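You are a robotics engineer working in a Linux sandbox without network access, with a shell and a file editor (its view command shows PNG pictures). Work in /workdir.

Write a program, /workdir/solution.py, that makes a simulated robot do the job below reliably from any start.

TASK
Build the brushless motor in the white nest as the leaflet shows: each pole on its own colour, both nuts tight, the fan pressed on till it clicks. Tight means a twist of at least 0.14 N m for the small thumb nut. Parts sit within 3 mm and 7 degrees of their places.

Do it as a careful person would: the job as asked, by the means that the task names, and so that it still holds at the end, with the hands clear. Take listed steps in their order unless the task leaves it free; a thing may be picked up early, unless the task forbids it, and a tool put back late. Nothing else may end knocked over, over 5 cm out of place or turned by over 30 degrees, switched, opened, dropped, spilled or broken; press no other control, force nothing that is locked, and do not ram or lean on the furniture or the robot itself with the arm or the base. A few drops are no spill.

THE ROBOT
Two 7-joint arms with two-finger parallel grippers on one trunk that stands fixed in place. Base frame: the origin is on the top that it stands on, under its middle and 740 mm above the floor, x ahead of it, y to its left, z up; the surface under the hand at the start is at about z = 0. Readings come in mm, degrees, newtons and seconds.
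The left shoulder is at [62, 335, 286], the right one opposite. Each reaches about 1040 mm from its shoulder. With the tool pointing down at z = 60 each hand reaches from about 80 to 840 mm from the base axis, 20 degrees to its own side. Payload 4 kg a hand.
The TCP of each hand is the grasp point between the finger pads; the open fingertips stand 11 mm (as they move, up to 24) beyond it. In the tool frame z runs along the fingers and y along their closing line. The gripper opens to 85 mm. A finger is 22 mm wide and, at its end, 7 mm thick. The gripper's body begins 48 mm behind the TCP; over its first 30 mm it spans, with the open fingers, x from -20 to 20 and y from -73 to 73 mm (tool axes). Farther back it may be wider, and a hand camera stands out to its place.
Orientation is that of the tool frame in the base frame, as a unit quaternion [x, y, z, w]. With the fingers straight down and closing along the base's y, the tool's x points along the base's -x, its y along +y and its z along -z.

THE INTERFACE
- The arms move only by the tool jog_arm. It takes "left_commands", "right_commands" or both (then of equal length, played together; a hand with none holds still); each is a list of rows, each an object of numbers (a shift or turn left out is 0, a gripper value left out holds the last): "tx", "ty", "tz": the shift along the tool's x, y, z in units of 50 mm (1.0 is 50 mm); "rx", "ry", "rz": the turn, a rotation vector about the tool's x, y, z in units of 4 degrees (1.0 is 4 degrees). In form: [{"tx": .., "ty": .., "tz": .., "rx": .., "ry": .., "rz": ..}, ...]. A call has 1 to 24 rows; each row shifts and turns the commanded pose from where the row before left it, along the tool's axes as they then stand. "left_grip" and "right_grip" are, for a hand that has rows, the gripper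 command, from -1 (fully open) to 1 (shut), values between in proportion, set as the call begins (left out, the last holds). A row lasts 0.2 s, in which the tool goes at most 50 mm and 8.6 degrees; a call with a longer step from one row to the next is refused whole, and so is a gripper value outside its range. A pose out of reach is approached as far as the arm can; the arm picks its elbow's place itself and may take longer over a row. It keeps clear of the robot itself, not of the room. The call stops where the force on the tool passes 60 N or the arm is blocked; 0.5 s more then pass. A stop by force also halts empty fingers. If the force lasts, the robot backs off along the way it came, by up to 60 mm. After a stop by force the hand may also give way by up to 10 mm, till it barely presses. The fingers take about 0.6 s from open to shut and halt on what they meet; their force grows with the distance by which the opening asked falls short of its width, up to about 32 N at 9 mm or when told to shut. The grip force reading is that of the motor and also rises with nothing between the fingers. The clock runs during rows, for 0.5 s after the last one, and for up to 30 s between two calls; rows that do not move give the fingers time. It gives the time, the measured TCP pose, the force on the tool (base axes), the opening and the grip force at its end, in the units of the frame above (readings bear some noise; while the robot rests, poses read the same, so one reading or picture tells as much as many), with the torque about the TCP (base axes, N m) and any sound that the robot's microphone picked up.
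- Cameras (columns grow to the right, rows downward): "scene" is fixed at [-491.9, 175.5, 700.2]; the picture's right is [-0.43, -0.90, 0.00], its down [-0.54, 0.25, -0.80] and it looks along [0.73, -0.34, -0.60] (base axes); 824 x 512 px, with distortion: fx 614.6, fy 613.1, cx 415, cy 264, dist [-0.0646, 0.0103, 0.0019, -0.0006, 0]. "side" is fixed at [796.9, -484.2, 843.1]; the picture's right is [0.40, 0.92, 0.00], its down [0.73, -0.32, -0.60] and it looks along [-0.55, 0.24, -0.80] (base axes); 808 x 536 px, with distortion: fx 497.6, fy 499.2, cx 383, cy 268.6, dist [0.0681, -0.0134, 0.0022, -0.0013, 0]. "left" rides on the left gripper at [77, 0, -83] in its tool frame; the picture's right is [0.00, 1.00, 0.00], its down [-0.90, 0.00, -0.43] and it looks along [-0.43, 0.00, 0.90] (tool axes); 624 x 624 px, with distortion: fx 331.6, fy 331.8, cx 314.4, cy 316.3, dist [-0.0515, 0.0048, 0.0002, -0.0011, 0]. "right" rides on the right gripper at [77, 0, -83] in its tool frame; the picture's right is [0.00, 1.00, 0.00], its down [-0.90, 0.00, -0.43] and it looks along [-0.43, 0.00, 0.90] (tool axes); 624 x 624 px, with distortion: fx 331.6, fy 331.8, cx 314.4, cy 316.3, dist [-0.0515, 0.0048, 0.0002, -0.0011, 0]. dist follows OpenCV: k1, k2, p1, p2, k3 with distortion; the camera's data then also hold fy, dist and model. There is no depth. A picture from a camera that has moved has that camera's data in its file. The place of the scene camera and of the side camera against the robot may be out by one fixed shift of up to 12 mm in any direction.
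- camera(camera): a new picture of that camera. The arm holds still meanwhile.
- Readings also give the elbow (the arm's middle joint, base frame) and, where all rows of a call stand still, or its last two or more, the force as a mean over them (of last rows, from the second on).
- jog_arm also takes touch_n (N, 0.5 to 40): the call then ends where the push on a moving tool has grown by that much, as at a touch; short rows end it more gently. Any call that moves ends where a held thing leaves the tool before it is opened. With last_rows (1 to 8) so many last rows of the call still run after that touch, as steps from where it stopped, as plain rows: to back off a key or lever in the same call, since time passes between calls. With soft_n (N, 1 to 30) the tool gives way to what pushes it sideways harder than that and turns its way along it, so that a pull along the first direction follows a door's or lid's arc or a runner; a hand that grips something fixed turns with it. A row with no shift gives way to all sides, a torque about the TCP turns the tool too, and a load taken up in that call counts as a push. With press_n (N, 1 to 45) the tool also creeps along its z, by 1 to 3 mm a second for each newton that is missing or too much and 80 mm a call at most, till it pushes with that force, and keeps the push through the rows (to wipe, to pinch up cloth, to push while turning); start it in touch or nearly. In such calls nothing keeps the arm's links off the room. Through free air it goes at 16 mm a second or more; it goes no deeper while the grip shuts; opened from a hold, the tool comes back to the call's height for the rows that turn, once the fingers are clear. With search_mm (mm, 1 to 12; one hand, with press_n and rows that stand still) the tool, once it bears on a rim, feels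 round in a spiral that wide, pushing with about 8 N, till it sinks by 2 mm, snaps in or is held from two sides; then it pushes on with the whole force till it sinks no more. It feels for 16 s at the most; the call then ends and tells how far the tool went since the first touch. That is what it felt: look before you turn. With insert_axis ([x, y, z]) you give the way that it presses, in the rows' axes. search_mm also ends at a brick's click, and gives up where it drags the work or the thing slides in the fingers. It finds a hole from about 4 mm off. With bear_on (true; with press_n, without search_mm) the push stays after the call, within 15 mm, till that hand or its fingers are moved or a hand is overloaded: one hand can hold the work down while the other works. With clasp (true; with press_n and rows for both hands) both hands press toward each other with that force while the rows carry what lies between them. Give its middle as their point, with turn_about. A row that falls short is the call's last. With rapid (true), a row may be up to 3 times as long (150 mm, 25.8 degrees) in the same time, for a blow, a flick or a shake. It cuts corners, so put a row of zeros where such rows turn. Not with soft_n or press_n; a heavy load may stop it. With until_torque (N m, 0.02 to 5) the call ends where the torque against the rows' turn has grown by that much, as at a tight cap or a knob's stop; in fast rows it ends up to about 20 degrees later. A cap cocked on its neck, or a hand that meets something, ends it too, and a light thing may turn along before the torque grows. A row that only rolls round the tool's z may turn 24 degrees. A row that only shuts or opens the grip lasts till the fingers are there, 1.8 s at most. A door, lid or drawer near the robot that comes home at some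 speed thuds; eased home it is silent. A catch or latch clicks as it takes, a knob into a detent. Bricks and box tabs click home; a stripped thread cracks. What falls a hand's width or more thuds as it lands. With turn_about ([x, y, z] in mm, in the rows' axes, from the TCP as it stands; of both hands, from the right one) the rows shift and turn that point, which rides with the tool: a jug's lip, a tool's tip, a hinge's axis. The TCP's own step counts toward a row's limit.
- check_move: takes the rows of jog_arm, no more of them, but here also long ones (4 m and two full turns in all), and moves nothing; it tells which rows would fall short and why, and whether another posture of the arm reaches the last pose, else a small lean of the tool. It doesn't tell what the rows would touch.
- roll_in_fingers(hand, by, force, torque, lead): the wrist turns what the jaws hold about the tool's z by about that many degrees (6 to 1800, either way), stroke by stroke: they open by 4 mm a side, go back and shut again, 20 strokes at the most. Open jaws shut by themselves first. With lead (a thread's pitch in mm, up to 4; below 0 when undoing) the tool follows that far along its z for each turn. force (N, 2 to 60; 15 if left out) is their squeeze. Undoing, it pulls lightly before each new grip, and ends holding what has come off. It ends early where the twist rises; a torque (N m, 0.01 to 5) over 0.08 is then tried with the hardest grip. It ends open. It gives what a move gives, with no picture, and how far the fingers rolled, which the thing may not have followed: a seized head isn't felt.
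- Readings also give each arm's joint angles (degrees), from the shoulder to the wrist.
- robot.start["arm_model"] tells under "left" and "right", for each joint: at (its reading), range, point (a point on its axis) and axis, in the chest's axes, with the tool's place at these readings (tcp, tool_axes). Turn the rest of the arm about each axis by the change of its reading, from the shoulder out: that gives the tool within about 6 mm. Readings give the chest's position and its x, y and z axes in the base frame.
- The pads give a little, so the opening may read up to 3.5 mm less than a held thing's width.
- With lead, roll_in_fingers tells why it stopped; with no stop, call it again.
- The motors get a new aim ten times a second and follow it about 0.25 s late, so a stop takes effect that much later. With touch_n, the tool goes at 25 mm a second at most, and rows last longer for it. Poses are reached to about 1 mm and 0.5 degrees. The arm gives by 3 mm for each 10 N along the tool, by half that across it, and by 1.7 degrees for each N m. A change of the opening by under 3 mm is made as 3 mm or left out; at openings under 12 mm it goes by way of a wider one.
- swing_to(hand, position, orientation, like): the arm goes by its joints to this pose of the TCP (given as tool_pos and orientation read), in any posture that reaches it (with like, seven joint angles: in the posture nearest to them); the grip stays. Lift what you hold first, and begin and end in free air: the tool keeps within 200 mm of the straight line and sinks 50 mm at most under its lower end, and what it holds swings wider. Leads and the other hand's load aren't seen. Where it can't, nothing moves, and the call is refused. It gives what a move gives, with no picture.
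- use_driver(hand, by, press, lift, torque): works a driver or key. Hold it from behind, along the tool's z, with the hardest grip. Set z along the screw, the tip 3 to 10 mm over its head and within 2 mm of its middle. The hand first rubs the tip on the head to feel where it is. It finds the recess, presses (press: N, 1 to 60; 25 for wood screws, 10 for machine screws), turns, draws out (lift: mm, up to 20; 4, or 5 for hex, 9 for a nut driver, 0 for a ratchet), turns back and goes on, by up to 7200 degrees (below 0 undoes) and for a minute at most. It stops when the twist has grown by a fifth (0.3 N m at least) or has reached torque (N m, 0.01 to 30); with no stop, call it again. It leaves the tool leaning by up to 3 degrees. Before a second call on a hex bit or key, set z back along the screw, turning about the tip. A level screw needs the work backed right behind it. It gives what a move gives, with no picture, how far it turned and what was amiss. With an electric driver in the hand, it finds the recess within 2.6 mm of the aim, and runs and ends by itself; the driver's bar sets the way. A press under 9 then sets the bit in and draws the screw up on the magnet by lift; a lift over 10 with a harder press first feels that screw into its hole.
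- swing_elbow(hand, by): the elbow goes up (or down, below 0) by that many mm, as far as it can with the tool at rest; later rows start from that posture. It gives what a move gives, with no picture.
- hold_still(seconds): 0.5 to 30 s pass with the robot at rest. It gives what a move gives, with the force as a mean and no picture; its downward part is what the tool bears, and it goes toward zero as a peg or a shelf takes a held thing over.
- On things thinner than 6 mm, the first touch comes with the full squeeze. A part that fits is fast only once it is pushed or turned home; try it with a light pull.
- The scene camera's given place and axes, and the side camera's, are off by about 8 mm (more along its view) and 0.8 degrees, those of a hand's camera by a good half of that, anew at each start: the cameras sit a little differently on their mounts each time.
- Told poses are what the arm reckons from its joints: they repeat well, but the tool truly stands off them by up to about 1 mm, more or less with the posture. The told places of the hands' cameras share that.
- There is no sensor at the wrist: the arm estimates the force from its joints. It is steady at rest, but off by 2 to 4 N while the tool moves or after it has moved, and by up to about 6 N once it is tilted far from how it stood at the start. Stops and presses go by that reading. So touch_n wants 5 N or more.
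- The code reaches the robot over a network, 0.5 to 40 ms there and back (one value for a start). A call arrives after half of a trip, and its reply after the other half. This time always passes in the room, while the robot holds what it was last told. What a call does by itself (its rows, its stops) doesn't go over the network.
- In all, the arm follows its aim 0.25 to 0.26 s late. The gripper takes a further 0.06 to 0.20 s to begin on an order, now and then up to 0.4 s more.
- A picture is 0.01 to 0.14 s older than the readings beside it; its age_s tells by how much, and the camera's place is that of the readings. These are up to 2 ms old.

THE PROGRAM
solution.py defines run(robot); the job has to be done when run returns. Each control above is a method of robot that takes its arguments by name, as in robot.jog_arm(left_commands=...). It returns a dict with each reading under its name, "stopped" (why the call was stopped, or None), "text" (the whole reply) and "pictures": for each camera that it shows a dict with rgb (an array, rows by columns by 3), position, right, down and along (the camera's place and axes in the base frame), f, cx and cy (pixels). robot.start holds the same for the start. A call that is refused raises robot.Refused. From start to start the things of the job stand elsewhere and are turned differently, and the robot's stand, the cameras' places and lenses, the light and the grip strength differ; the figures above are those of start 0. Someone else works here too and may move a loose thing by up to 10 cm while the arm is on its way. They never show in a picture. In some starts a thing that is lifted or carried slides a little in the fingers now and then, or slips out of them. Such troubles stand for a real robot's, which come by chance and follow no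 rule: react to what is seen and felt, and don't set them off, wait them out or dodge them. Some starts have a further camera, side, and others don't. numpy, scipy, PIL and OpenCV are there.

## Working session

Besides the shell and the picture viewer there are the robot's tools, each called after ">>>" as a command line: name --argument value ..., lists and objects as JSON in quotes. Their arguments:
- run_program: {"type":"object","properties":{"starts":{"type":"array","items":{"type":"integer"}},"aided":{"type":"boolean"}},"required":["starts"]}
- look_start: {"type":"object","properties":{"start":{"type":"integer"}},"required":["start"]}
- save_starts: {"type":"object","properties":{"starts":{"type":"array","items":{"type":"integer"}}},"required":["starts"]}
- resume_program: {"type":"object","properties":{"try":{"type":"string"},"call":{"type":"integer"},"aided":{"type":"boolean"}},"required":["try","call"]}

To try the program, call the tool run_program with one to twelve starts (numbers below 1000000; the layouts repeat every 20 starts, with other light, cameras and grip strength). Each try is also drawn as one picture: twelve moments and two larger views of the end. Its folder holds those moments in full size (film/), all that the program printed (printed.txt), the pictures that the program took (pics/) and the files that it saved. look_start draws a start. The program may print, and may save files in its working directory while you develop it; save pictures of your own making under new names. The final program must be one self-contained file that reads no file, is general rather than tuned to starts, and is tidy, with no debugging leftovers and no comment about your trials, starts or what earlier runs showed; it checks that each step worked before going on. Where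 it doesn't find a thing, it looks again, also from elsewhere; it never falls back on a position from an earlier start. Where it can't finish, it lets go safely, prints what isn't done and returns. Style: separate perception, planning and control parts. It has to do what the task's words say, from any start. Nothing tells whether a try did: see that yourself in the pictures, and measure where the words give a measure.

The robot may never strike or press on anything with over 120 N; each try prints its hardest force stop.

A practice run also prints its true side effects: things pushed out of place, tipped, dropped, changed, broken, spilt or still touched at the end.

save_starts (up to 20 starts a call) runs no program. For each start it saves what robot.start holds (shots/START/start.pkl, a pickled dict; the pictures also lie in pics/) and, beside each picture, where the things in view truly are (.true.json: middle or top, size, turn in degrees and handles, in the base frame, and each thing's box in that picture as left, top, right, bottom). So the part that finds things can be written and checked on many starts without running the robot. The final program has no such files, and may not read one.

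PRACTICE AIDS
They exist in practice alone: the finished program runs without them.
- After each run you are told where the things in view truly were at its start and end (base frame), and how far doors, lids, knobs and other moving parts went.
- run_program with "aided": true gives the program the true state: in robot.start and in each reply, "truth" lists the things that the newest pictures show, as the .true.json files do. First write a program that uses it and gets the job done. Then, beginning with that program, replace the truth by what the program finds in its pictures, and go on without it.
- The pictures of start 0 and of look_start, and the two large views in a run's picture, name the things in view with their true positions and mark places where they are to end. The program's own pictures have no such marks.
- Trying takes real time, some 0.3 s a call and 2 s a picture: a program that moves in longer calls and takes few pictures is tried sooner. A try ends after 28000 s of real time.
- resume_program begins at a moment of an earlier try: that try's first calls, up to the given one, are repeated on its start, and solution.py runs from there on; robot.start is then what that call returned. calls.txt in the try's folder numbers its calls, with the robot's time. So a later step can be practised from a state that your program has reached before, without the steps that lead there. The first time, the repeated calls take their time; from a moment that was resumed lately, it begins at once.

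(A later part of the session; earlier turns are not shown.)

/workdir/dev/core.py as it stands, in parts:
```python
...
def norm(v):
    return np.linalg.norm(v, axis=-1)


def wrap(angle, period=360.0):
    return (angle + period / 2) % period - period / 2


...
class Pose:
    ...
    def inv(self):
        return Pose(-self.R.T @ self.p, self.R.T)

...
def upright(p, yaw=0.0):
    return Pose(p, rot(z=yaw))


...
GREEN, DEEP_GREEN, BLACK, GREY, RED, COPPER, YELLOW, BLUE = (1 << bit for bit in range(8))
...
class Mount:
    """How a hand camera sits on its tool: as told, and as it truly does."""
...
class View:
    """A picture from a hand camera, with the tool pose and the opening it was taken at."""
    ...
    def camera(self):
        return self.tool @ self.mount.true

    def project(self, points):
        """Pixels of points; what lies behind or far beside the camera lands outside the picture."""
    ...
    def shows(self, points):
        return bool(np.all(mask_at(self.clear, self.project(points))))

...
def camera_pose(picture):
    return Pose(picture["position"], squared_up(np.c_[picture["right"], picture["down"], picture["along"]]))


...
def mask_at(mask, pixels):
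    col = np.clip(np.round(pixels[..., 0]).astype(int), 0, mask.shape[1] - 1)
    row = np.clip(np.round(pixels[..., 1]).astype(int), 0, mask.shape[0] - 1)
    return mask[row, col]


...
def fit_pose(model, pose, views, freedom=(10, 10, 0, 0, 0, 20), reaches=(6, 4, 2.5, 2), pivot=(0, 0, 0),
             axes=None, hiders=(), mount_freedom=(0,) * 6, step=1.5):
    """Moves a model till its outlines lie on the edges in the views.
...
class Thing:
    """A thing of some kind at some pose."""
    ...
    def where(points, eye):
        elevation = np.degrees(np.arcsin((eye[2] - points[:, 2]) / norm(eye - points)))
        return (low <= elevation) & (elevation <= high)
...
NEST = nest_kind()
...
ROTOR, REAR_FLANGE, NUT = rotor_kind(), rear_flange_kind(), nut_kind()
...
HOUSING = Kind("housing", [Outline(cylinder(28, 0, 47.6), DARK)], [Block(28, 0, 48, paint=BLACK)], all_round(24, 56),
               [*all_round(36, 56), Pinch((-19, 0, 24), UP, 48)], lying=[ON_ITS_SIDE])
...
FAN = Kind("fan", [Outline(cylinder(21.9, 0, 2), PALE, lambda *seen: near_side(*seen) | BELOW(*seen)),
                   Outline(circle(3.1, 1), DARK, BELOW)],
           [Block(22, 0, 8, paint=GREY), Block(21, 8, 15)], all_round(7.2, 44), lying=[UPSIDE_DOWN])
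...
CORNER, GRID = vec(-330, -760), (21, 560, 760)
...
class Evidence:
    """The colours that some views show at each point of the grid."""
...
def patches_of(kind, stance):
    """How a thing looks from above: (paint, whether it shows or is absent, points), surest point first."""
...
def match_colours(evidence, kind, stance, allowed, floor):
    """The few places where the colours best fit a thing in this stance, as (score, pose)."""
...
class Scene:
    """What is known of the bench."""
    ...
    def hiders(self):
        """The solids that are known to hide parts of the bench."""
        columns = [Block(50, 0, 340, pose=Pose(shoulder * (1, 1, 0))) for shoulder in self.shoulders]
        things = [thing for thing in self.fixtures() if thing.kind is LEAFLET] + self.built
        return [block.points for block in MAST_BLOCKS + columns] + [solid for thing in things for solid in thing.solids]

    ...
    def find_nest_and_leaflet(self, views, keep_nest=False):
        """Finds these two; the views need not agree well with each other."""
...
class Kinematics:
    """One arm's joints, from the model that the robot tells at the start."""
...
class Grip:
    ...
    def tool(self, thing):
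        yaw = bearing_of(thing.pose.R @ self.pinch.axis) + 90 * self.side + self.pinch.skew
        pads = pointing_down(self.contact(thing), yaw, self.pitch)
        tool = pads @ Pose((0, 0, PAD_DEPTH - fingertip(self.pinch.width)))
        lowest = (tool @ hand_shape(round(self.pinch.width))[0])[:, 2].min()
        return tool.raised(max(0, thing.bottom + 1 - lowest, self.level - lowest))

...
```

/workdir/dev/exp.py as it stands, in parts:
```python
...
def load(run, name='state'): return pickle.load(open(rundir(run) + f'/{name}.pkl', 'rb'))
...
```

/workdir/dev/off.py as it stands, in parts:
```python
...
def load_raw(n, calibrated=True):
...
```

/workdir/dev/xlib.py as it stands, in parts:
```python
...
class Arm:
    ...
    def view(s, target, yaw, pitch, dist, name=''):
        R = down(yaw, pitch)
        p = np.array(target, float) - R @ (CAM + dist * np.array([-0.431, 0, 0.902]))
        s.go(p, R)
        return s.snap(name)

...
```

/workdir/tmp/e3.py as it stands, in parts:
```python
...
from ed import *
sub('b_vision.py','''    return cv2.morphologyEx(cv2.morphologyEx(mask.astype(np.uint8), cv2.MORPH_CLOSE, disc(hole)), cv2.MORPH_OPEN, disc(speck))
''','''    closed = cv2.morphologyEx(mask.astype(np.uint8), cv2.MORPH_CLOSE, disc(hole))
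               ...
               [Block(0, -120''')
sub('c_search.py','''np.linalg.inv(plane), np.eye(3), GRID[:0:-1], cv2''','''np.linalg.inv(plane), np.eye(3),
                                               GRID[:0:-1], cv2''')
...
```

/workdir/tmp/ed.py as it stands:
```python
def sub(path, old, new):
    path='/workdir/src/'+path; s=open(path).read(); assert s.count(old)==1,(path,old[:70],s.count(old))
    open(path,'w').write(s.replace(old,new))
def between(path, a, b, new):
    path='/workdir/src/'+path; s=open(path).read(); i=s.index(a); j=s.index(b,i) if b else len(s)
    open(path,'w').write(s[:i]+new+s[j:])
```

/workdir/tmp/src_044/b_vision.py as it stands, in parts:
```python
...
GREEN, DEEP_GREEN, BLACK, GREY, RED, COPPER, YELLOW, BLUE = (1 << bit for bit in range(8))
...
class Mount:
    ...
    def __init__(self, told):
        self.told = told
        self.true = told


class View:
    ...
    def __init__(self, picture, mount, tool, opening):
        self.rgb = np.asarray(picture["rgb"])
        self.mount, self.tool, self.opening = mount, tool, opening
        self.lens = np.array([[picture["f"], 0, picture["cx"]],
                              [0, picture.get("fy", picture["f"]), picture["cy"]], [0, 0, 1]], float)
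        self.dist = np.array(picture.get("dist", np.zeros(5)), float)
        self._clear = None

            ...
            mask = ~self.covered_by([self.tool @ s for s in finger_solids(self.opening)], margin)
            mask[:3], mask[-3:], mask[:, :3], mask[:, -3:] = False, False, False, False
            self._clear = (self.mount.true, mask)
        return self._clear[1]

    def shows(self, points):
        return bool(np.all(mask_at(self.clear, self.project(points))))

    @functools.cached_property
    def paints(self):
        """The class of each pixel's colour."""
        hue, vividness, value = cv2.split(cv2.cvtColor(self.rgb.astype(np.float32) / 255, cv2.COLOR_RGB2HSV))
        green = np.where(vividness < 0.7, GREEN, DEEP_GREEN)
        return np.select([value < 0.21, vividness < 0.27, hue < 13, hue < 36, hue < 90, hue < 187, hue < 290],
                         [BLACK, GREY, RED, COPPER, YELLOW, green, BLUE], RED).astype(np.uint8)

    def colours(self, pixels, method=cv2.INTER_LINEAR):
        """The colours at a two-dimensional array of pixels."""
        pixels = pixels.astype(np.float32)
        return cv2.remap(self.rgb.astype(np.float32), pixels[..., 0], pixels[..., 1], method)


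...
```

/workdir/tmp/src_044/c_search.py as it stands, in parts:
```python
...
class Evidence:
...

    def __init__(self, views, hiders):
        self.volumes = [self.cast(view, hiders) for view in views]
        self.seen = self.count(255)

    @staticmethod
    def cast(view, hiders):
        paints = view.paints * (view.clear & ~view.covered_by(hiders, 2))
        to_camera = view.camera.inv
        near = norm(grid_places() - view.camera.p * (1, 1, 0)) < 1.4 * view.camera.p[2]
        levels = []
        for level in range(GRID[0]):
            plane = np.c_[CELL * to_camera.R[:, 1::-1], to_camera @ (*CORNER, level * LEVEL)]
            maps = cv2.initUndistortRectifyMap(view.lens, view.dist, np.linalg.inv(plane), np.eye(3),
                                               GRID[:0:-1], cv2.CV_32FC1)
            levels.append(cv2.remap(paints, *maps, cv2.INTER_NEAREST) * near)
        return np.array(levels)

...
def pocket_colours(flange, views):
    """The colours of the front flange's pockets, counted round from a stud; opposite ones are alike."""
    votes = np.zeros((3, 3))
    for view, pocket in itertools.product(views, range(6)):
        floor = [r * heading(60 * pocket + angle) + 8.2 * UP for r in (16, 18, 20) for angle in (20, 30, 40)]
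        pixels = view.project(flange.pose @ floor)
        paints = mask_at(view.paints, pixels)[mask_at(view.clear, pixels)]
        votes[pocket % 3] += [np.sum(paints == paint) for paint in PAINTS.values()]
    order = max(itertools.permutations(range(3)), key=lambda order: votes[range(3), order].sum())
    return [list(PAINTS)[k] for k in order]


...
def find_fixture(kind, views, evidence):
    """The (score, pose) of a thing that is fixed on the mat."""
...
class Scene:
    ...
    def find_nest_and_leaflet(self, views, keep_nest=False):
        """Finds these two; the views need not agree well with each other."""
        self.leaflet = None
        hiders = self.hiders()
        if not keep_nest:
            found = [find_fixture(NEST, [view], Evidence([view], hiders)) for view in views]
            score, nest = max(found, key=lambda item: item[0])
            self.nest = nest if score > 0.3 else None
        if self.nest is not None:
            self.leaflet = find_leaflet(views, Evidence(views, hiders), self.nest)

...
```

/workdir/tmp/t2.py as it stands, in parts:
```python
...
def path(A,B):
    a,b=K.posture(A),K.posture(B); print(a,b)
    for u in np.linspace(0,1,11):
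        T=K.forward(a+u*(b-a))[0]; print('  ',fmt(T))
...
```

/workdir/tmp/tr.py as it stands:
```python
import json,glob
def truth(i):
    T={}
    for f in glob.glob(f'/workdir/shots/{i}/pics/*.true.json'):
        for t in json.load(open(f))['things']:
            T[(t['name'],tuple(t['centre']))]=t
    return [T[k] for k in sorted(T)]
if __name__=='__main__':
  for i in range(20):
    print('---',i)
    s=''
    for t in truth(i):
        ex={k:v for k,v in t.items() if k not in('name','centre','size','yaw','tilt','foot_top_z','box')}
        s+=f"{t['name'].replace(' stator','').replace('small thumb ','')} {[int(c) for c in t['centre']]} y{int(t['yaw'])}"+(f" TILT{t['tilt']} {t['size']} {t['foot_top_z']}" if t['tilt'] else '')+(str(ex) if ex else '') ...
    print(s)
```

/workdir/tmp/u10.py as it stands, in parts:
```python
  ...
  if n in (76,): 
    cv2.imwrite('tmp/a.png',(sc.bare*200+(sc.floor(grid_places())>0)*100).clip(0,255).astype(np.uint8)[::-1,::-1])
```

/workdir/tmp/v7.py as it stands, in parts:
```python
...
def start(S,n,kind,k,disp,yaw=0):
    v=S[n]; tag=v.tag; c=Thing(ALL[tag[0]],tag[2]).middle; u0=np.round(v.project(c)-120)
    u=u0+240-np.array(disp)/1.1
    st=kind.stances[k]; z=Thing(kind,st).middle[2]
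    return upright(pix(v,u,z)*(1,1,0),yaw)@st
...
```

View /workdir/runs/044_start236/film.png

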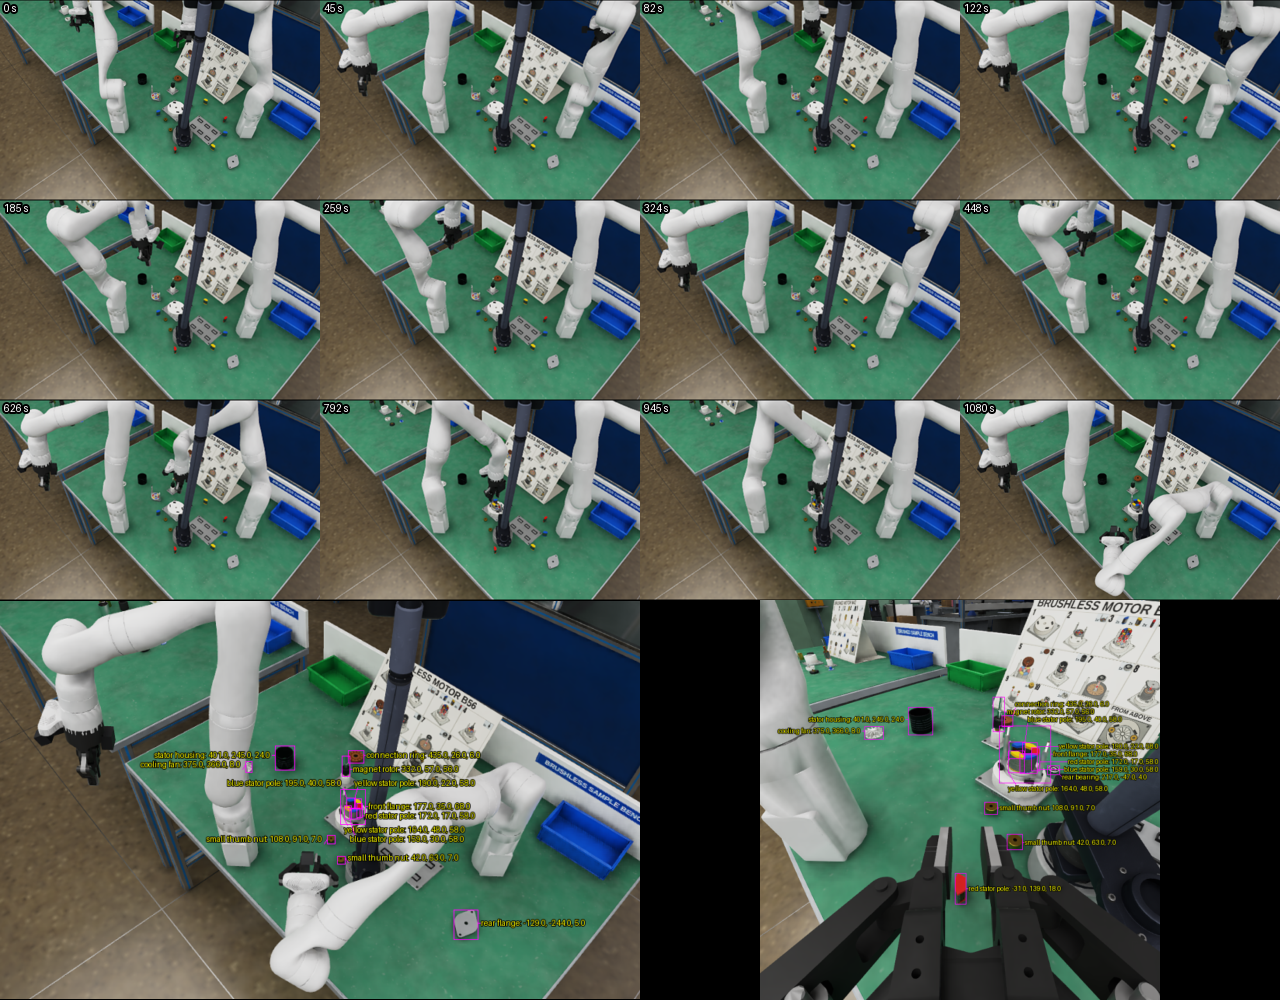

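```bash
cd /workdir; cat > dev/fin.py <<'E'
"""offline access to a run of the final-form program (pictures only)"""
import sys, glob, json, os, pickle, time
sys.path.insert(0,'/workdir/dev')
from core import *
import core
def views(run, a=1, b=999, mounts=None, opening=0):
    d='/workdir/runs/'+run
    files=sorted((f for f in glob.glob(d+'/pics/*.json') if not os.path.basename(f).startswith('000')), key=lambda f:int(os.path.basename(f).split('_')[0]))
    ref=pickle.load(open('/workdir/shots/0/start.pkl','rb')) if os.path.exists('/workdir/shots/0/start.pkl') else None
    mounts=mounts or {}; out=[]
    for k,f in enumerate(files,1):
        if a<=k<=b:
            side=f[:-5].split('_')[-1]; pic=json.load(open(f)); pic['rgb']=cv2.imread(f[:-5]+'.png')[...,::-1].copy()
            if side not in mounts: mounts[side]=Mount(Kinematics(ref,side).tool.inv@camera_pose(ref['pictures'][side]))
            m=mounts[side]; v=View(pic,m,camera_pose(pic)@m.told.inv,opening); v.k,v.side,v.file=k,side,f; out.append(v)
    return out
def shoulders():
    ref=pickle.load(open('/workdir/shots/0/start.pkl','rb')); return [Kinematics(ref,s).shoulder for s in ('left','right')]
E
ls shots | head -3; cat > tmp/l1.py <<'E'
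import sys; sys.path.insert(0,'/workdir/dev')
from fin import *
V=views('044_start236',1,110)
print([(v.k,v.side[0],tuple(v.tool.p.round().astype(int).tolist())) for v in V][:16])
for a in range(0,84,14):
    vs=V[a:a+14]; sc=Scene(shoulders()); sc.find_nest_and_leaflet(vs)
    print(a, sc.nest and sc.nest.p.round(), sc.leaflet and (sc.leaflet.p.round(), round(sc.leaflet.yaw)),flush=True)
E
python3 tmp/l1.py
```

```text
0
1
10
[(1, 'r', (95, -527, 340)), (2, 'r', (319, -330, 340)), (3, 'r', (259, -330, 340)), (4, 'r', (381, -61, 340)), (5, 'r', (304, -421, 340)), (6, 'r', (159, -158, 340)), (7, 'r', (-40, -157, 339)), (8, 'l', (94, 526, 340)), (9, 'l', (320, 329, 340)), (10, 'l', (259, 329, 340)), (11, 'l', (382, 60, 340)), (12, 'l', (304, 419, 340)), (13, 'l', (160, 157, 340)), (14, 'l', (-40, 156, 340)), (15, 'r', (52, -531, 340)), (16, 'r', (313, -384, 340))]
0 None None
14 None None
28 None None
42 None None
56 None None
70 [175.  32.   0.] (array([392., -98.,   0.]), -47)
```

```bash
cd /workdir; cat > tmp/l2.py <<'E'
import sys; sys.path.insert(0,'/workdir/dev')
from fin import *
V=views('044_start236',1,84)
sc=Scene(shoulders()); hid=sc.hiders(); true=upright((177,35,0),-45)
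anywhere = np.pad(np.ones(np.subtract(GRID[1:], 120), bool), 60)
crops=[]
for v in V[:28]+V[70:84]:
    if not mask_at(v.clear,v.project(true@(0,0,32))): continue
    ev=Evidence([v],hid)
    out=[]
    for s,p in match_colours(ev,NEST,NEST.stances[0],anywhere,np.zeros(GRID[1:],int)):
        f=fit_pose(NEST.model,p,[v],reaches=(4,3,2,2)); out.append((round(float(s),2),round(f.score,2),tuple(p.p[:2].astype(int).tolist()),round(p.yaw)))
    f=fit_pose(NEST.model,true,[v],reaches=(14,10,6,4,3,2,2))
    print(v.k,v.side,out[:3],'true-start',round(f.score,2),f.pose.p.round(),round(f.pose.yaw))
    c=v.project(true@(0,0,32)).astype(int); im=cv2.copyMakeBorder(v.rgb,100,100,100,100,0)[c[1]+20:c[1]+180,c[0]+20:c[0]+180]
    im=cv2.resize(im,None,fx=2,fy=2); cv2.putText(im,str(v.k),(5,20),0,0.7,(255,0,0),2); crops.append(im)
crops=crops[:12]; crops+=[crops[0]*0]*(-len(crops)%4)
cv2.imwrite('tmp/a.png',np.vstack([np.hstack(crops[i:i+4]) for i in range(0,len(crops),4)])[...,::-1])
E
python3 tmp/l2.py
```

```text
4 right [(0.39, 0.38, (432, -482), -253), (0.33, 0.31, (514, -450), -189), (0.29, 0.43, (604, -380), 38)] true-start 0.17 [180.  43.   0.] -38
6 right [(0.31, 0.36, (618, -86), 20), (0.31, 0.32, (530, -20), 48), (0.31, 0.15, (28, -8), -245)] true-start 0.22 [193.  32.   0.] -47
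11 left [(0.36, 0.2, (54, -150), -202), (0.31, 0.41, (136, 52), -266), (0.29, 0.56, (320, -328), -227)] true-start 0.53 [157.  30.   0.] -28
13 left [(0.35, 0.28, (68, -96), -202), (0.28, 0.54, (400, 248), 56), (0.28, 0.28, (30, -26), -227)] true-start 0.2 [191.  30.   0.] -51
18 right [(0.35, 0.36, (388, -392), 66), (0.3, 0.41, (120, 26), -230), (0.27, 0.17, (328, 88), 71)] true-start 0.16 [173.  42.   0.] -14
20 right [(0.34, 0.27, (524, -20), 48), (0.3, 0.42, (612, -92), 0), (0.29, 0.12, (20, -10), -207)] true-start 0.16 [162.  35.   0.] -51
25 left [(0.35, 0.3, (74, -124), -202), (0.3, 0.3, (358, 228), -199), (0.28, 0.56, (528, 596), 31)] true-start 0.57 [157.  32.   0.] -27
27 left [(0.31, 0.25, (26, -2), -245), (0.31, 0.34, (94, -86), -192), (0.28, 0.18, (320, 82), -268)] true-start 0.14 [192.  44.   0.] -45
74 right [(0.4, 0.37, (430, -482), -250), (0.35, 0.33, (514, -452), -187), (0.31, 0.24, (130, 44), -261)] true-start 0.19 [177.  42.   0.] -35
76 right [(0.32, 0.18, (30, -2), -250), (0.31, 0.28, (620, -88), 15), (0.3, 0.32, (532, -26), 38)] true-start 0.11 [177.  34.   0.] -28
81 left [(0.33, 0.51, (134, 52), -261), (0.33, 0.29, (60, -100), 13), (0.27, 0.3, (594, -122), 0)] true-start 0.44 [153.  31.   0.] -31
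83 left [(0.54, 0.91, (176, 32), 46), (0.35, 0.25, (68, -96), -202), (0.31, 0.3, (396, -126), 36)] true-start 0.24 [193.  44.   0.] -56
```

View /workdir/tmp/a.png

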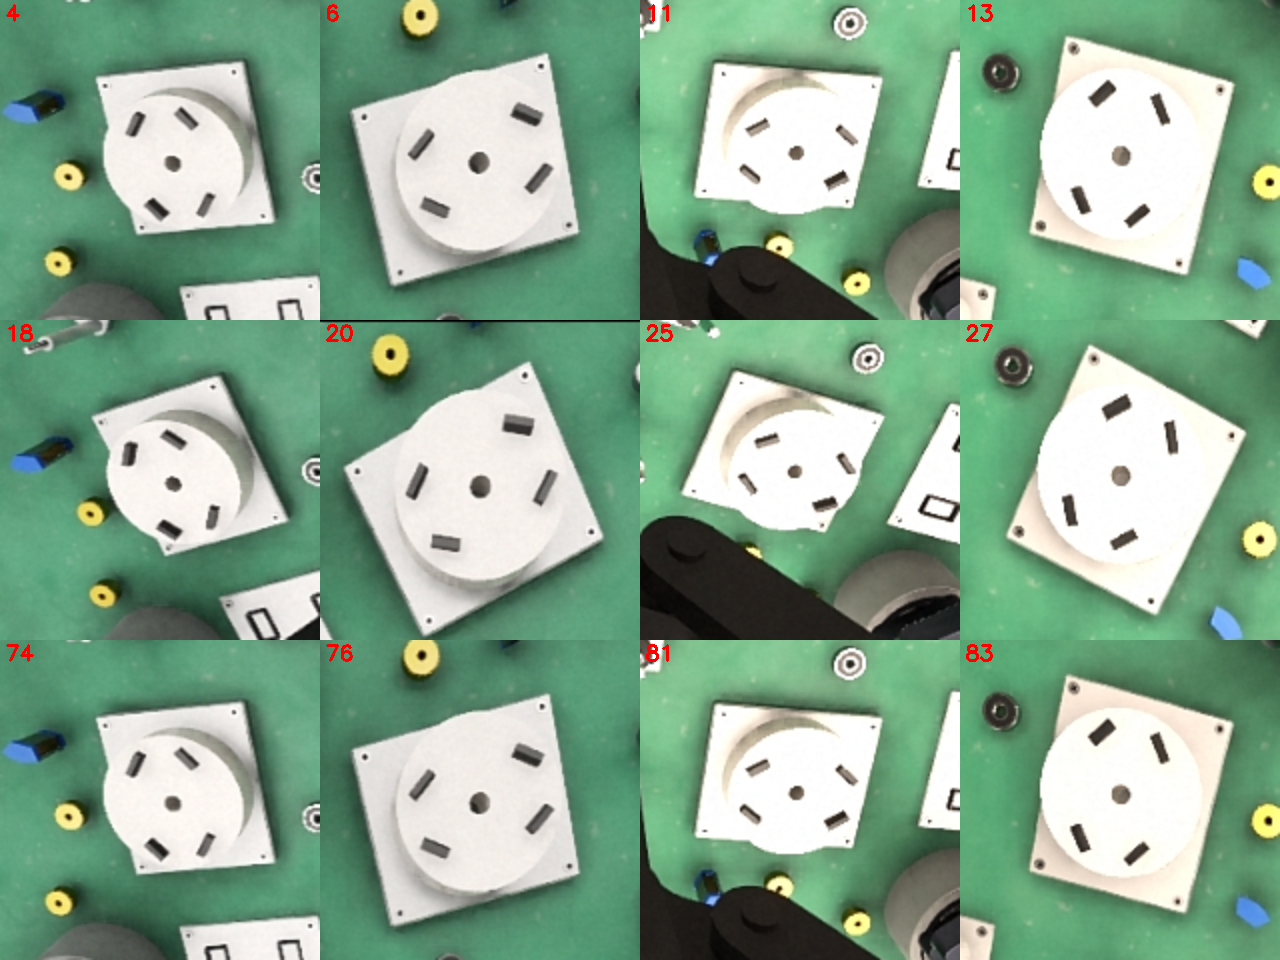

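```bash
cd /workdir; cat dev/off.py | head -50; cat > tmp/l3.py <<'E'
import sys; sys.path.insert(0,'/workdir/dev')
from fin import *
def matv(v):
    hue, viv, val = cv2.split(cv2.cvtColor(v.rgb.astype(np.float32)/255, cv2.COLOR_RGB2HSV))
    m=(hue>120)&(hue<175)&(viv>0.27)&(viv<0.7)
    return np.median(val[m]), np.median(viv[m]), m.mean()
for run in sorted(glob.glob('/workdir/runs/04[0-4]_*'))+sorted(glob.glob('/workdir/runs/038_*')):
    run=os.path.basename(run)
    V=views(run,1,14)
    if len(V)<14: continue
    print(run,' '.join(f'{matv(V[k])[0]:.2f}' for k in (1,3,5,8,10,12)),'| sat',' '.join(f'{matv(V[k])[1]:.2f}' for k in (3,10)))
E
python3 tmp/l3.py
```

```text
import sys; sys.path.insert(0,'/workdir/dev'); sys.path.insert(0,'/workdir/tmp')
from dbg import *
from tr import truth
from t5 import kind_of, truth_scene
def load_raw(n, calibrated=True):
    d = pickle.load(open(glob.glob(f'/workdir/runs/02[89]_start{n}')[0] + '/raw.pkl', 'rb'))
    M = {}
    for s, (p, R, p2, R2) in d['mounts'].items():
        M[s] = Mount(Pose(p, R))
        if calibrated: M[s].true = Pose(p2, R2)
    V = []
    for r in d['raw']:
        pic = dict(rgb=r['rgb'], f=r['lens'][0,0], fy=r['lens'][1,1], cx=r['lens'][0,2], cy=r['lens'][1,2], dist=r['dist'], position=[0,0,0], right=[1,0,0], down=[0,1,0], along=[0,0,1])
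        v = View(pic, M[r['side']], Pose(r['p'], r['R']), r['opening']); v.tag = r['tag']; v.side = r['side']; V.append(v)
    arms = [Kinematics(d['start'], k) for k in ('left', 'right')]
    return V, truth_scene(truth(n % 20), arms), d, arms
040_start181 0.52 0.50 0.46 0.57 0.59 0.51 | sat 0.45 0.44
040_start183 0.51 0.50 0.49 0.49 0.48 0.43 | sat 0.48 0.46
040_start184 0.58 0.54 0.56 0.52 0.53 0.56 | sat 0.45 0.43
040_start189 0.49 0.49 0.48 0.47 0.44 0.47 | sat 0.51 0.48
040_start191 0.45 0.42 0.45 0.47 0.44 0.45 | sat 0.46 0.49
040_start193 0.49 0.49 0.47 0.42 0.40 0.44 | sat 0.43 0.44
041_start203 0.44 0.36 0.40 0.43 0.43 0.40 | sat 0.47 0.42
041_start211 0.50 0.46 0.47 0.52 0.51 0.48 | sat 0.48 0.46
042_start201 0.65 0.48 0.53 0.49 0.49 0.52 | sat 0.44 0.47
042_start204 0.46 0.40 0.38 0.43 0.45 0.43 | sat 0.43 0.42
042_start209 0.45 0.44 0.47 0.55 0.49 0.50 | sat 0.43 0.42
042_start213 0.52 0.44 0.44 0.42 0.40 0.40 | sat 0.44 0.42
042_start214 0.40 0.35 0.38 0.44 0.47 0.44 | sat 0.46 0.44
042_start217 0.41 0.44 0.42 0.49 0.44 0.40 | sat 0.44 0.41
043_start200 0.52 0.49 0.46 0.37 0.50 0.47 | sat 0.40 0.42
043_start202 0.56 0.45 0.43 0.50 0.45 0.48 | sat 0.40 0.48
043_start205 0.38 0.34 0.38 0.42 0.39 0.47 | sat 0.48 0.49
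043_start206 0.41 0.47 0.44 0.39 0.40 0.40 | sat 0.45 0.47
043_start207 0.44 0.43 0.43 0.45 0.48 0.46 | sat 0.45 0.44
043_start216 0.39 0.46 0.45 0.42 0.44 0.38 | sat 0.43 0.44
044_start228 0.44 0.39 0.44 0.39 0.39 0.40 | sat 0.48 0.49
044_start230 0.58 0.50 0.49 0.49 0.55 0.56 | sat 0.50 0.50
044_start231 0.44 0.40 0.40 0.42 0.45 0.43 | sat 0.50 0.49
044_start232 0.42 0.37 0.36 0.44 0.43 0.43 | sat 0.43 0.41
044_start235 0.51 0.45 0.45 0.48 0.51 0.48 | sat 0.46 0.48
044_start236 0.50 0.57 0.59 0.70 0.75 0.71 | sat 0.43 0.40
038_start148 0.41 0.37 0.42 0.41 0.40 0.38 | sat 0.45 0.46
038_start150 0.42 0.45 0.40 0.48 0.45 0.51 | sat 0.46 0.45
038_start154 0.48 0.47 0.46 0.47 0.47 0.47 | sat 0.48 0.46
038_start155 0.47 0.44 0.42 0.48 0.51 0.49 | sat 0.47 0.46
038_start158 0.35 0.31 0.31 0.40 0.41 0.38 | sat 0.45 0.45
038_start159 0.45 0.40 0.41 0.44 0.47 0.43 | sat 0.46 0.43
```

```bash
cd /workdir; cat > tmp/l4.py <<'E'
import sys; sys.path.insert(0,'/workdir/dev')
from off import *
import fin
def hsv(v): return cv2.split(cv2.cvtColor(v.rgb.astype(np.float32)/255, cv2.COLOR_RGB2HSV))
def matv(h):
    hue,viv,val=h; m=(hue>120)&(hue<175)&(viv>0.27)&(viv<0.7); return np.median(val[m])
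def pts(th,paint,z=None):
    return np.concatenate([p for pa,shows,p in patches_of(th.kind,th.kind.stances[0]) if shows and pa==paint])
def stats(V,things):
    out={}
    for v in V:
        h=hsv(v); m=matv(h)
        for name,th,paint in things:
            P=th.pose@pts(th,paint)
            if v.shows(P) and norm(P.mean(0)[:2]-v.camera.p[:2])<420:
                val=mask_at(h[2],v.project(P)); out.setdefault(name,[]).append((np.median(val)/m,np.mean(val<0.21),m))
    return ' | '.join(f'{k} '+'/'.join(f'{x:.2f}' for x in np.percentile(np.array(o)[:,0],(0,50,100)))+f' b{np.mean(np.array(o)[:,1]):.1f}' for k,o in out.items())
for n in range(60,80):
    V,ts,d,arms=load_raw(n); V=[v for v in V if v.tag=='survey']
    g=lambda k:[t for t in ts.loose if t.kind is k][0]
    print(n,f'{np.median([matv(hsv(v)) for v in V]):.2f}',stats(V,[('nest',Thing(NEST,ts.nest),BLACK),('hous',g(HOUSING),BLACK),('rotor',g(ROTOR),BLACK),('rear',g(REAR_FLANGE),GREY),('fan',g(FAN),GREY)]))
V=fin.views('044_start236',1,84)
for v in V:
    if v.k in (4,6,11,13,83):
        f=fit_pose(NEST.model,upright((177,35,0),45),[v],reaches=(14,10,6,4,3,2,2)); print(v.k,round(f.score,2),round(matv(hsv(v)),2),stats([v],[('nest',Thing(NEST,f.pose),BLACK),('hous',Thing(HOUSING,upright((401,245,0))),BLACK)]))
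E
python3 tmp/l4.py
```

```text
60 0.49 nest 0.31/0.52/0.93 b0.4 | rotor 0.16/0.32/0.61 b0.4 | rear 1.37/1.54/1.72 b0.0 | fan 1.07/1.19/1.31 b0.0 | hous 0.05/0.12/0.18 b0.9
61 0.41 rear 1.13/1.84/2.05 b0.0 | nest 0.29/0.51/1.55 b0.4 | rotor 0.19/0.32/0.53 b0.7 | fan 1.19/1.46/1.61 b0.0 | hous 0.11/0.13/0.15 b1.0
62 0.48 nest 0.24/0.53/0.82 b0.3 | hous 0.03/0.17/0.18 b1.0 | rotor 0.20/0.38/0.55 b0.6 | fan 1.04/1.34/1.60 b0.0 | rear 1.74/1.86/1.87 b0.0
63 0.62 rear 1.07/1.44/1.60 b0.0 | nest 0.34/0.74/0.76 b0.1 | hous 0.03/0.04/0.21 b1.0 | rotor 0.17/0.35/0.58 b0.5 | fan 1.30/1.42/1.47 b0.0
64 0.46 rear 1.68/1.83/1.84 b0.0 | nest 0.22/0.70/1.07 b0.4 | rotor 0.17/0.35/0.55 b0.7 | hous 0.07/0.08/0.15 b1.0 | fan 1.24/1.40/1.56 b0.0
65 0.41 rear 1.30/1.77/1.98 b0.0 | nest 0.31/0.64/0.78 b0.3 | hous 0.03/0.13/0.15 b1.0 | rotor 0.18/0.30/0.47 b0.7 | fan 1.32/1.34/1.38 b0.0
66 0.42 nest 0.24/0.59/0.77 b0.4 | hous 0.03/0.05/0.18 b1.0 | rotor 0.18/0.31/0.55 b0.8 | rear 1.79/1.94/2.06 b0.1 | fan 1.20/1.44/1.60 b0.0
67 0.46 rear 1.12/1.62/1.92 b0.0 | nest 0.23/0.58/0.93 b0.3 | rotor 0.16/0.33/0.60 b0.6 | hous 0.03/0.07/0.23 b1.0 | fan 1.31/1.32/1.34 b0.0
68 0.43 rear 1.39/1.81/1.87 b0.0 | nest 0.25/0.53/0.85 b0.3 | rotor 0.17/0.32/0.58 b0.7 | fan 1.23/1.39/1.50 b0.0 | hous 0.15/0.16/0.16 b1.0
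69 0.65 rear 1.16/1.44/1.50 b0.0 | nest 0.30/0.57/0.78 b0.1 | hous 0.03/0.05/0.21 b0.9 | rotor 0.20/0.36/0.52 b0.3 | fan 1.19/1.25/1.37 b0.0
70 0.46 rear 1.28/1.57/1.89 b0.1 | nest 0.23/0.56/1.58 b0.3 | hous 0.03/0.11/0.25 b1.0 | rotor 0.28/0.37/0.42 b0.6 | fan 0.98/1.33/1.49 b0.0
71 0.45 rear 1.45/1.72/2.00 b0.0 | nest 0.25/0.65/0.78 b0.4 | rotor 0.18/0.32/0.57 b0.7 | fan 1.16/1.34/1.46 b0.0
72 0.56 nest 0.34/0.71/1.37 b0.1 | hous 0.02/0.05/0.24 b0.9 | rotor 0.17/0.30/0.55 b0.5 | rear 1.35/1.59/1.72 b0.0 | fan 1.24/1.29/1.34 b0.0
73 0.56 rear 1.28/1.44/1.63 b0.0 | nest 0.32/0.62/0.80 b0.2 | hous 0.02/0.03/0.18 b1.0 | rotor 0.17/0.41/0.50 b0.5 | fan 1.44/1.44/1.44 b0.0
74 0.45 rear 1.75/1.87/2.01 b0.0 | nest 0.31/0.80/1.86 b0.2 | rotor 0.21/0.34/0.60 b0.6 | fan 1.25/1.40/1.40 b0.0 | hous 0.05/0.12/0.19 b1.0
75 0.54 rear 1.38/1.55/1.58 b0.0 | nest 0.36/0.65/0.91 b0.2 | hous 0.03/0.08/0.15 b1.0 | rotor 0.18/0.41/0.48 b0.5 | fan 1.27/1.31/1.35 b0.0
76 0.51 nest 0.32/0.60/0.82 b0.2 | hous 0.03/0.05/0.23 b1.0 | rotor 0.17/0.29/0.61 b0.5 | fan 0.98/1.16/1.57 b0.0 | rear 1.61/1.61/1.61 b0.0
77 0.46 rear 1.33/1.79/2.02 b0.0 | nest 0.24/0.68/0.76 b0.4 | rotor 0.18/0.38/0.49 b0.7 | fan 1.21/1.39/1.49 b0.0 | hous 0.04/0.05/0.24 b1.0
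78 0.40 nest 0.25/0.55/0.75 b0.5 | hous 0.03/0.05/0.19 b1.0 | rotor 0.17/0.31/0.56 b0.7 | fan 1.21/1.43/1.51 b0.0 | rear 1.88/1.88/1.89 b0.0
79 0.62 rear 1.11/1.29/1.41 b0.0 | nest 0.32/0.72/0.87 b0.2 | rotor 0.20/0.37/0.57 b0.5 | fan 1.40/1.43/1.46 b0.0 | hous 0.07/0.07/0.07 b1.0
4 0.98 0.57 nest 0.75/0.75/0.75 b0.0 | hous 0.04/0.04/0.04 b0.8
6 1.0 0.59 nest 0.69/0.69/0.69 b0.0
11 0.91 0.75 nest 0.83/0.83/0.83 b0.0 | hous 0.09/0.09/0.09 b0.8
13 0.87 0.71 nest 0.36/0.36/0.36 b0.1
83 0.9 0.64 nest 0.34/0.34/0.34 b0.3
```

```bash
cd /workdir; cat > tmp/e4.py <<'E'
import sys; sys.path.insert(0,'/workdir/tmp')
from ed import *
between('b_vision.py','    @functools.cached_property\n    def paints','    def colours(','''    def paints(self, dusk=0.5):
        """The class of each pixel's colour; a grey counts as black below `dusk` times the mat's brightness."""
        hue, vividness, value = cv2.split(cv2.cvtColor(self.rgb.astype(np.float32) / 255, cv2.COLOR_RGB2HSV))
        grey = vividness < 0.27
        mat = np.median(np.append(value[~grey & (abs(hue - 148) < 28)], 0.45))
        black = (value < 0.21) | grey & (value < dusk * mat)
        green = np.where(vividness < 0.7, GREEN, DEEP_GREEN)
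        return np.select([black, grey, hue < 13, hue < 36, hue < 90, hue < 187, hue < 290],
                         [BLACK, GREY, RED, COPPER, YELLOW, green, BLUE], RED).astype(np.uint8)

''')
sub('c_search.py','''    def __init__(self, views, hiders):
        self.volumes = [self.cast(view, hiders) for view in views]''','''    def __init__(self, views, hiders, dusk=0.5):
        self.volumes = [self.cast(view, view.paints(dusk), hiders) for view in views]''')
sub('c_search.py','''    def cast(view, hiders):
        paints = view.paints * (view.clear''','''    def cast(view, paints, hiders):
        paints = paints * (view.clear''')
sub('c_search.py','mask_at(view.paints, pixels)','mask_at(view.paints(), pixels)')
sub('c_search.py','Evidence([view], hiders)) for view in views]','Evidence([view], hiders, dusk=1.0)) for view in views]')
E
python3 tmp/e4.py; python3 dev/build.py; cat > tmp/l5.py <<'E'
import sys; sys.path.insert(0,'/workdir/dev')
from fin import *
from tr import truth
E
cat > tmp/l5.py <<'E'
import sys; sys.path.insert(0,'/workdir/dev'); sys.path.insert(0,'/workdir/tmp')
from fin import *
from off import load_raw
NESTS={n%20:load_raw(n)[1].nest for n in range(60,80)}
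runs=[os.path.basename(r) for r in sorted(glob.glob('/workdir/runs/04[0-4]_*'))+sorted(glob.glob('/workdir/runs/038_*'))][::-1]
for run in runs[int(sys.argv[1])::2]:
    V=views(run,1,14); true=NESTS[int(run.split('start')[1])%20]
    sc=Scene(shoulders()); hid=sc.hiders(); line=run
    for dusk in (0.5,1.0):
        good,bad=[0],[0]
        for v in V:
            s,p=find_fixture(NEST,[v],Evidence([v],hid,dusk))
            if p is not None: (good if norm(p.p-true.p)<25 and abs(wrap(p.yaw-true.yaw,180))<8 else bad).append(s)
        line+=f' | {dusk}: good '+' '.join(f'{g:.2f}' for g in sorted(good)[::-1][:3])+f' bad {max(bad):.2f}'
    print(line,flush=True)
E
(OMP_NUM_THREADS=1 timeout 560 python3 tmp/l5.py 0 > tmp/l5_0.txt 2>&1 &); OMP_NUM_THREADS=1 timeout 560 python3 tmp/l5.py 1 > tmp/l5_1.txt 2>&1; sleep 5; cat tmp/l5_0.txt tmp/l5_1.txt
```

```text
038_start159 | 0.5: good 0.74 0.54 0.00 bad 0.25 | 1.0: good 0.77 0.68 0.56 bad 0.20
038_start155 | 0.5: good 0.72 0.69 0.00 bad 0.30 | 1.0: good 0.77 0.71 0.62 bad 0.18
038_start150 | 0.5: good 0.78 0.74 0.00 bad 0.15 | 1.0: good 0.77 0.76 0.72 bad 0.19
044_start236 | 0.5: good 0.59 0.00 bad 0.20 | 1.0: good 0.76 0.66 0.60 bad 0.22
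044_start232 | 0.5: good 0.79 0.66 0.00 bad 0.17 | 1.0: good 0.77 0.70 0.55 bad 0.24
044_start230 | 0.5: good 0.74 0.53 0.00 bad 0.18 | 1.0: good 0.75 0.70 0.67 bad 0.19
043_start216 | 0.5: good 0.41 0.00 bad 0.15 | 1.0: good 0.76 0.60 0.54 bad 0.16
043_start206 | 0.5: good 0.76 0.56 0.00 bad 0.16 | 1.0: good 0.77 0.60 0.59 bad 0.21
043_start202 | 0.5: good 0.71 0.63 0.00 bad 0.15 | 1.0: good 0.74 0.72 0.71 bad 0.18
042_start217 | 0.5: good 0.73 0.72 0.00 bad 0.15 | 1.0: good 0.76 0.76 0.67 bad 0.16
042_start213 | 0.5: good 0.72 0.68 0.00 bad 0.16 | 1.0: good 0.79 0.70 0.64 bad 0.20
042_start204 | 0.5: good 0.72 0.40 0.00 bad 0.15 | 1.0: good 0.74 0.67 0.54 bad 0.18
041_start211 | 0.5: good 0.75 0.75 0.00 bad 0.16 | 1.0: good 0.77 0.77 0.70 bad 0.20
040_start193 | 0.5: good 0.76 0.75 0.00 bad 0.24 | 1.0: good 0.79 0.77 0.60 bad 0.21
040_start189 | 0.5: good 0.74 0.41 0.00 bad 0.16 | 1.0: good 0.74 0.73 0.47 bad 0.19
040_start183 | 0.5: good 0.72 0.52 0.00 bad 0.13 | 1.0: good 0.76 0.64 0.58 bad 0.20
038_start158 | 0.5: good 0.72 0.61 0.00 bad 0.20 | 1.0: good 0.77 0.69 0.66 bad 0.16
038_start154 | 0.5: good 0.74 0.48 0.00 bad 0.19 | 1.0: good 0.74 0.69 0.51 bad 0.20
038_start148 | 0.5: good 0.43 0.39 0.00 bad 0.13 | 1.0: good 0.63 0.56 0.49 bad 0.15
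044_start235 | 0.5: good 0.74 0.63 0.00 bad 0.22 | 1.0: good 0.77 0.75 0.60 bad 0.18
044_start231 | 0.5: good 0.76 0.64 0.00 bad 0.21 | 1.0: good 0.77 0.66 0.65 bad 0.20
044_start228 | 0.5: good 0.72 0.71 0.00 bad 0.18 | 1.0: good 0.74 0.72 0.69 bad 0.20
043_start207 | 0.5: good 0.75 0.70 0.00 bad 0.22 | 1.0: good 0.79 0.73 0.69 bad 0.16
043_start205 | 0.5: good 0.71 0.50 0.49 bad 0.16 | 1.0: good 0.76 0.73 0.63 bad 0.21
043_start200 | 0.5: good 0.76 0.74 0.51 bad 0.15 | 1.0: good 0.76 0.76 0.63 bad 0.15
042_start214 | 0.5: good 0.79 0.75 0.48 bad 0.20 | 1.0: good 0.77 0.74 0.71 bad 0.16
042_start209 | 0.5: good 0.72 0.60 0.00 bad 0.12 | 1.0: good 0.75 0.69 0.66 bad 0.23
042_start201 | 0.5: good 0.61 0.32 0.00 bad 0.14 | 1.0: good 0.66 0.64 0.52 bad 0.20
041_start203 | 0.5: good 0.69 0.67 0.00 bad 0.12 | 1.0: good 0.75 0.74 0.67 bad 0.19
040_start191 | 0.5: good 0.77 0.56 0.00 bad 0.21 | 1.0: good 0.77 0.69 0.57 bad 0.18
040_start184 | 0.5: good 0.59 0.44 0.00 bad 0.19 | 1.0: good 0.72 0.60 0.55 bad 0.19
040_start181 | 0.5: good 0.75 0.68 0.00 bad 0.16 | 1.0: good 0.76 0.72 0.68 bad 0.25
```

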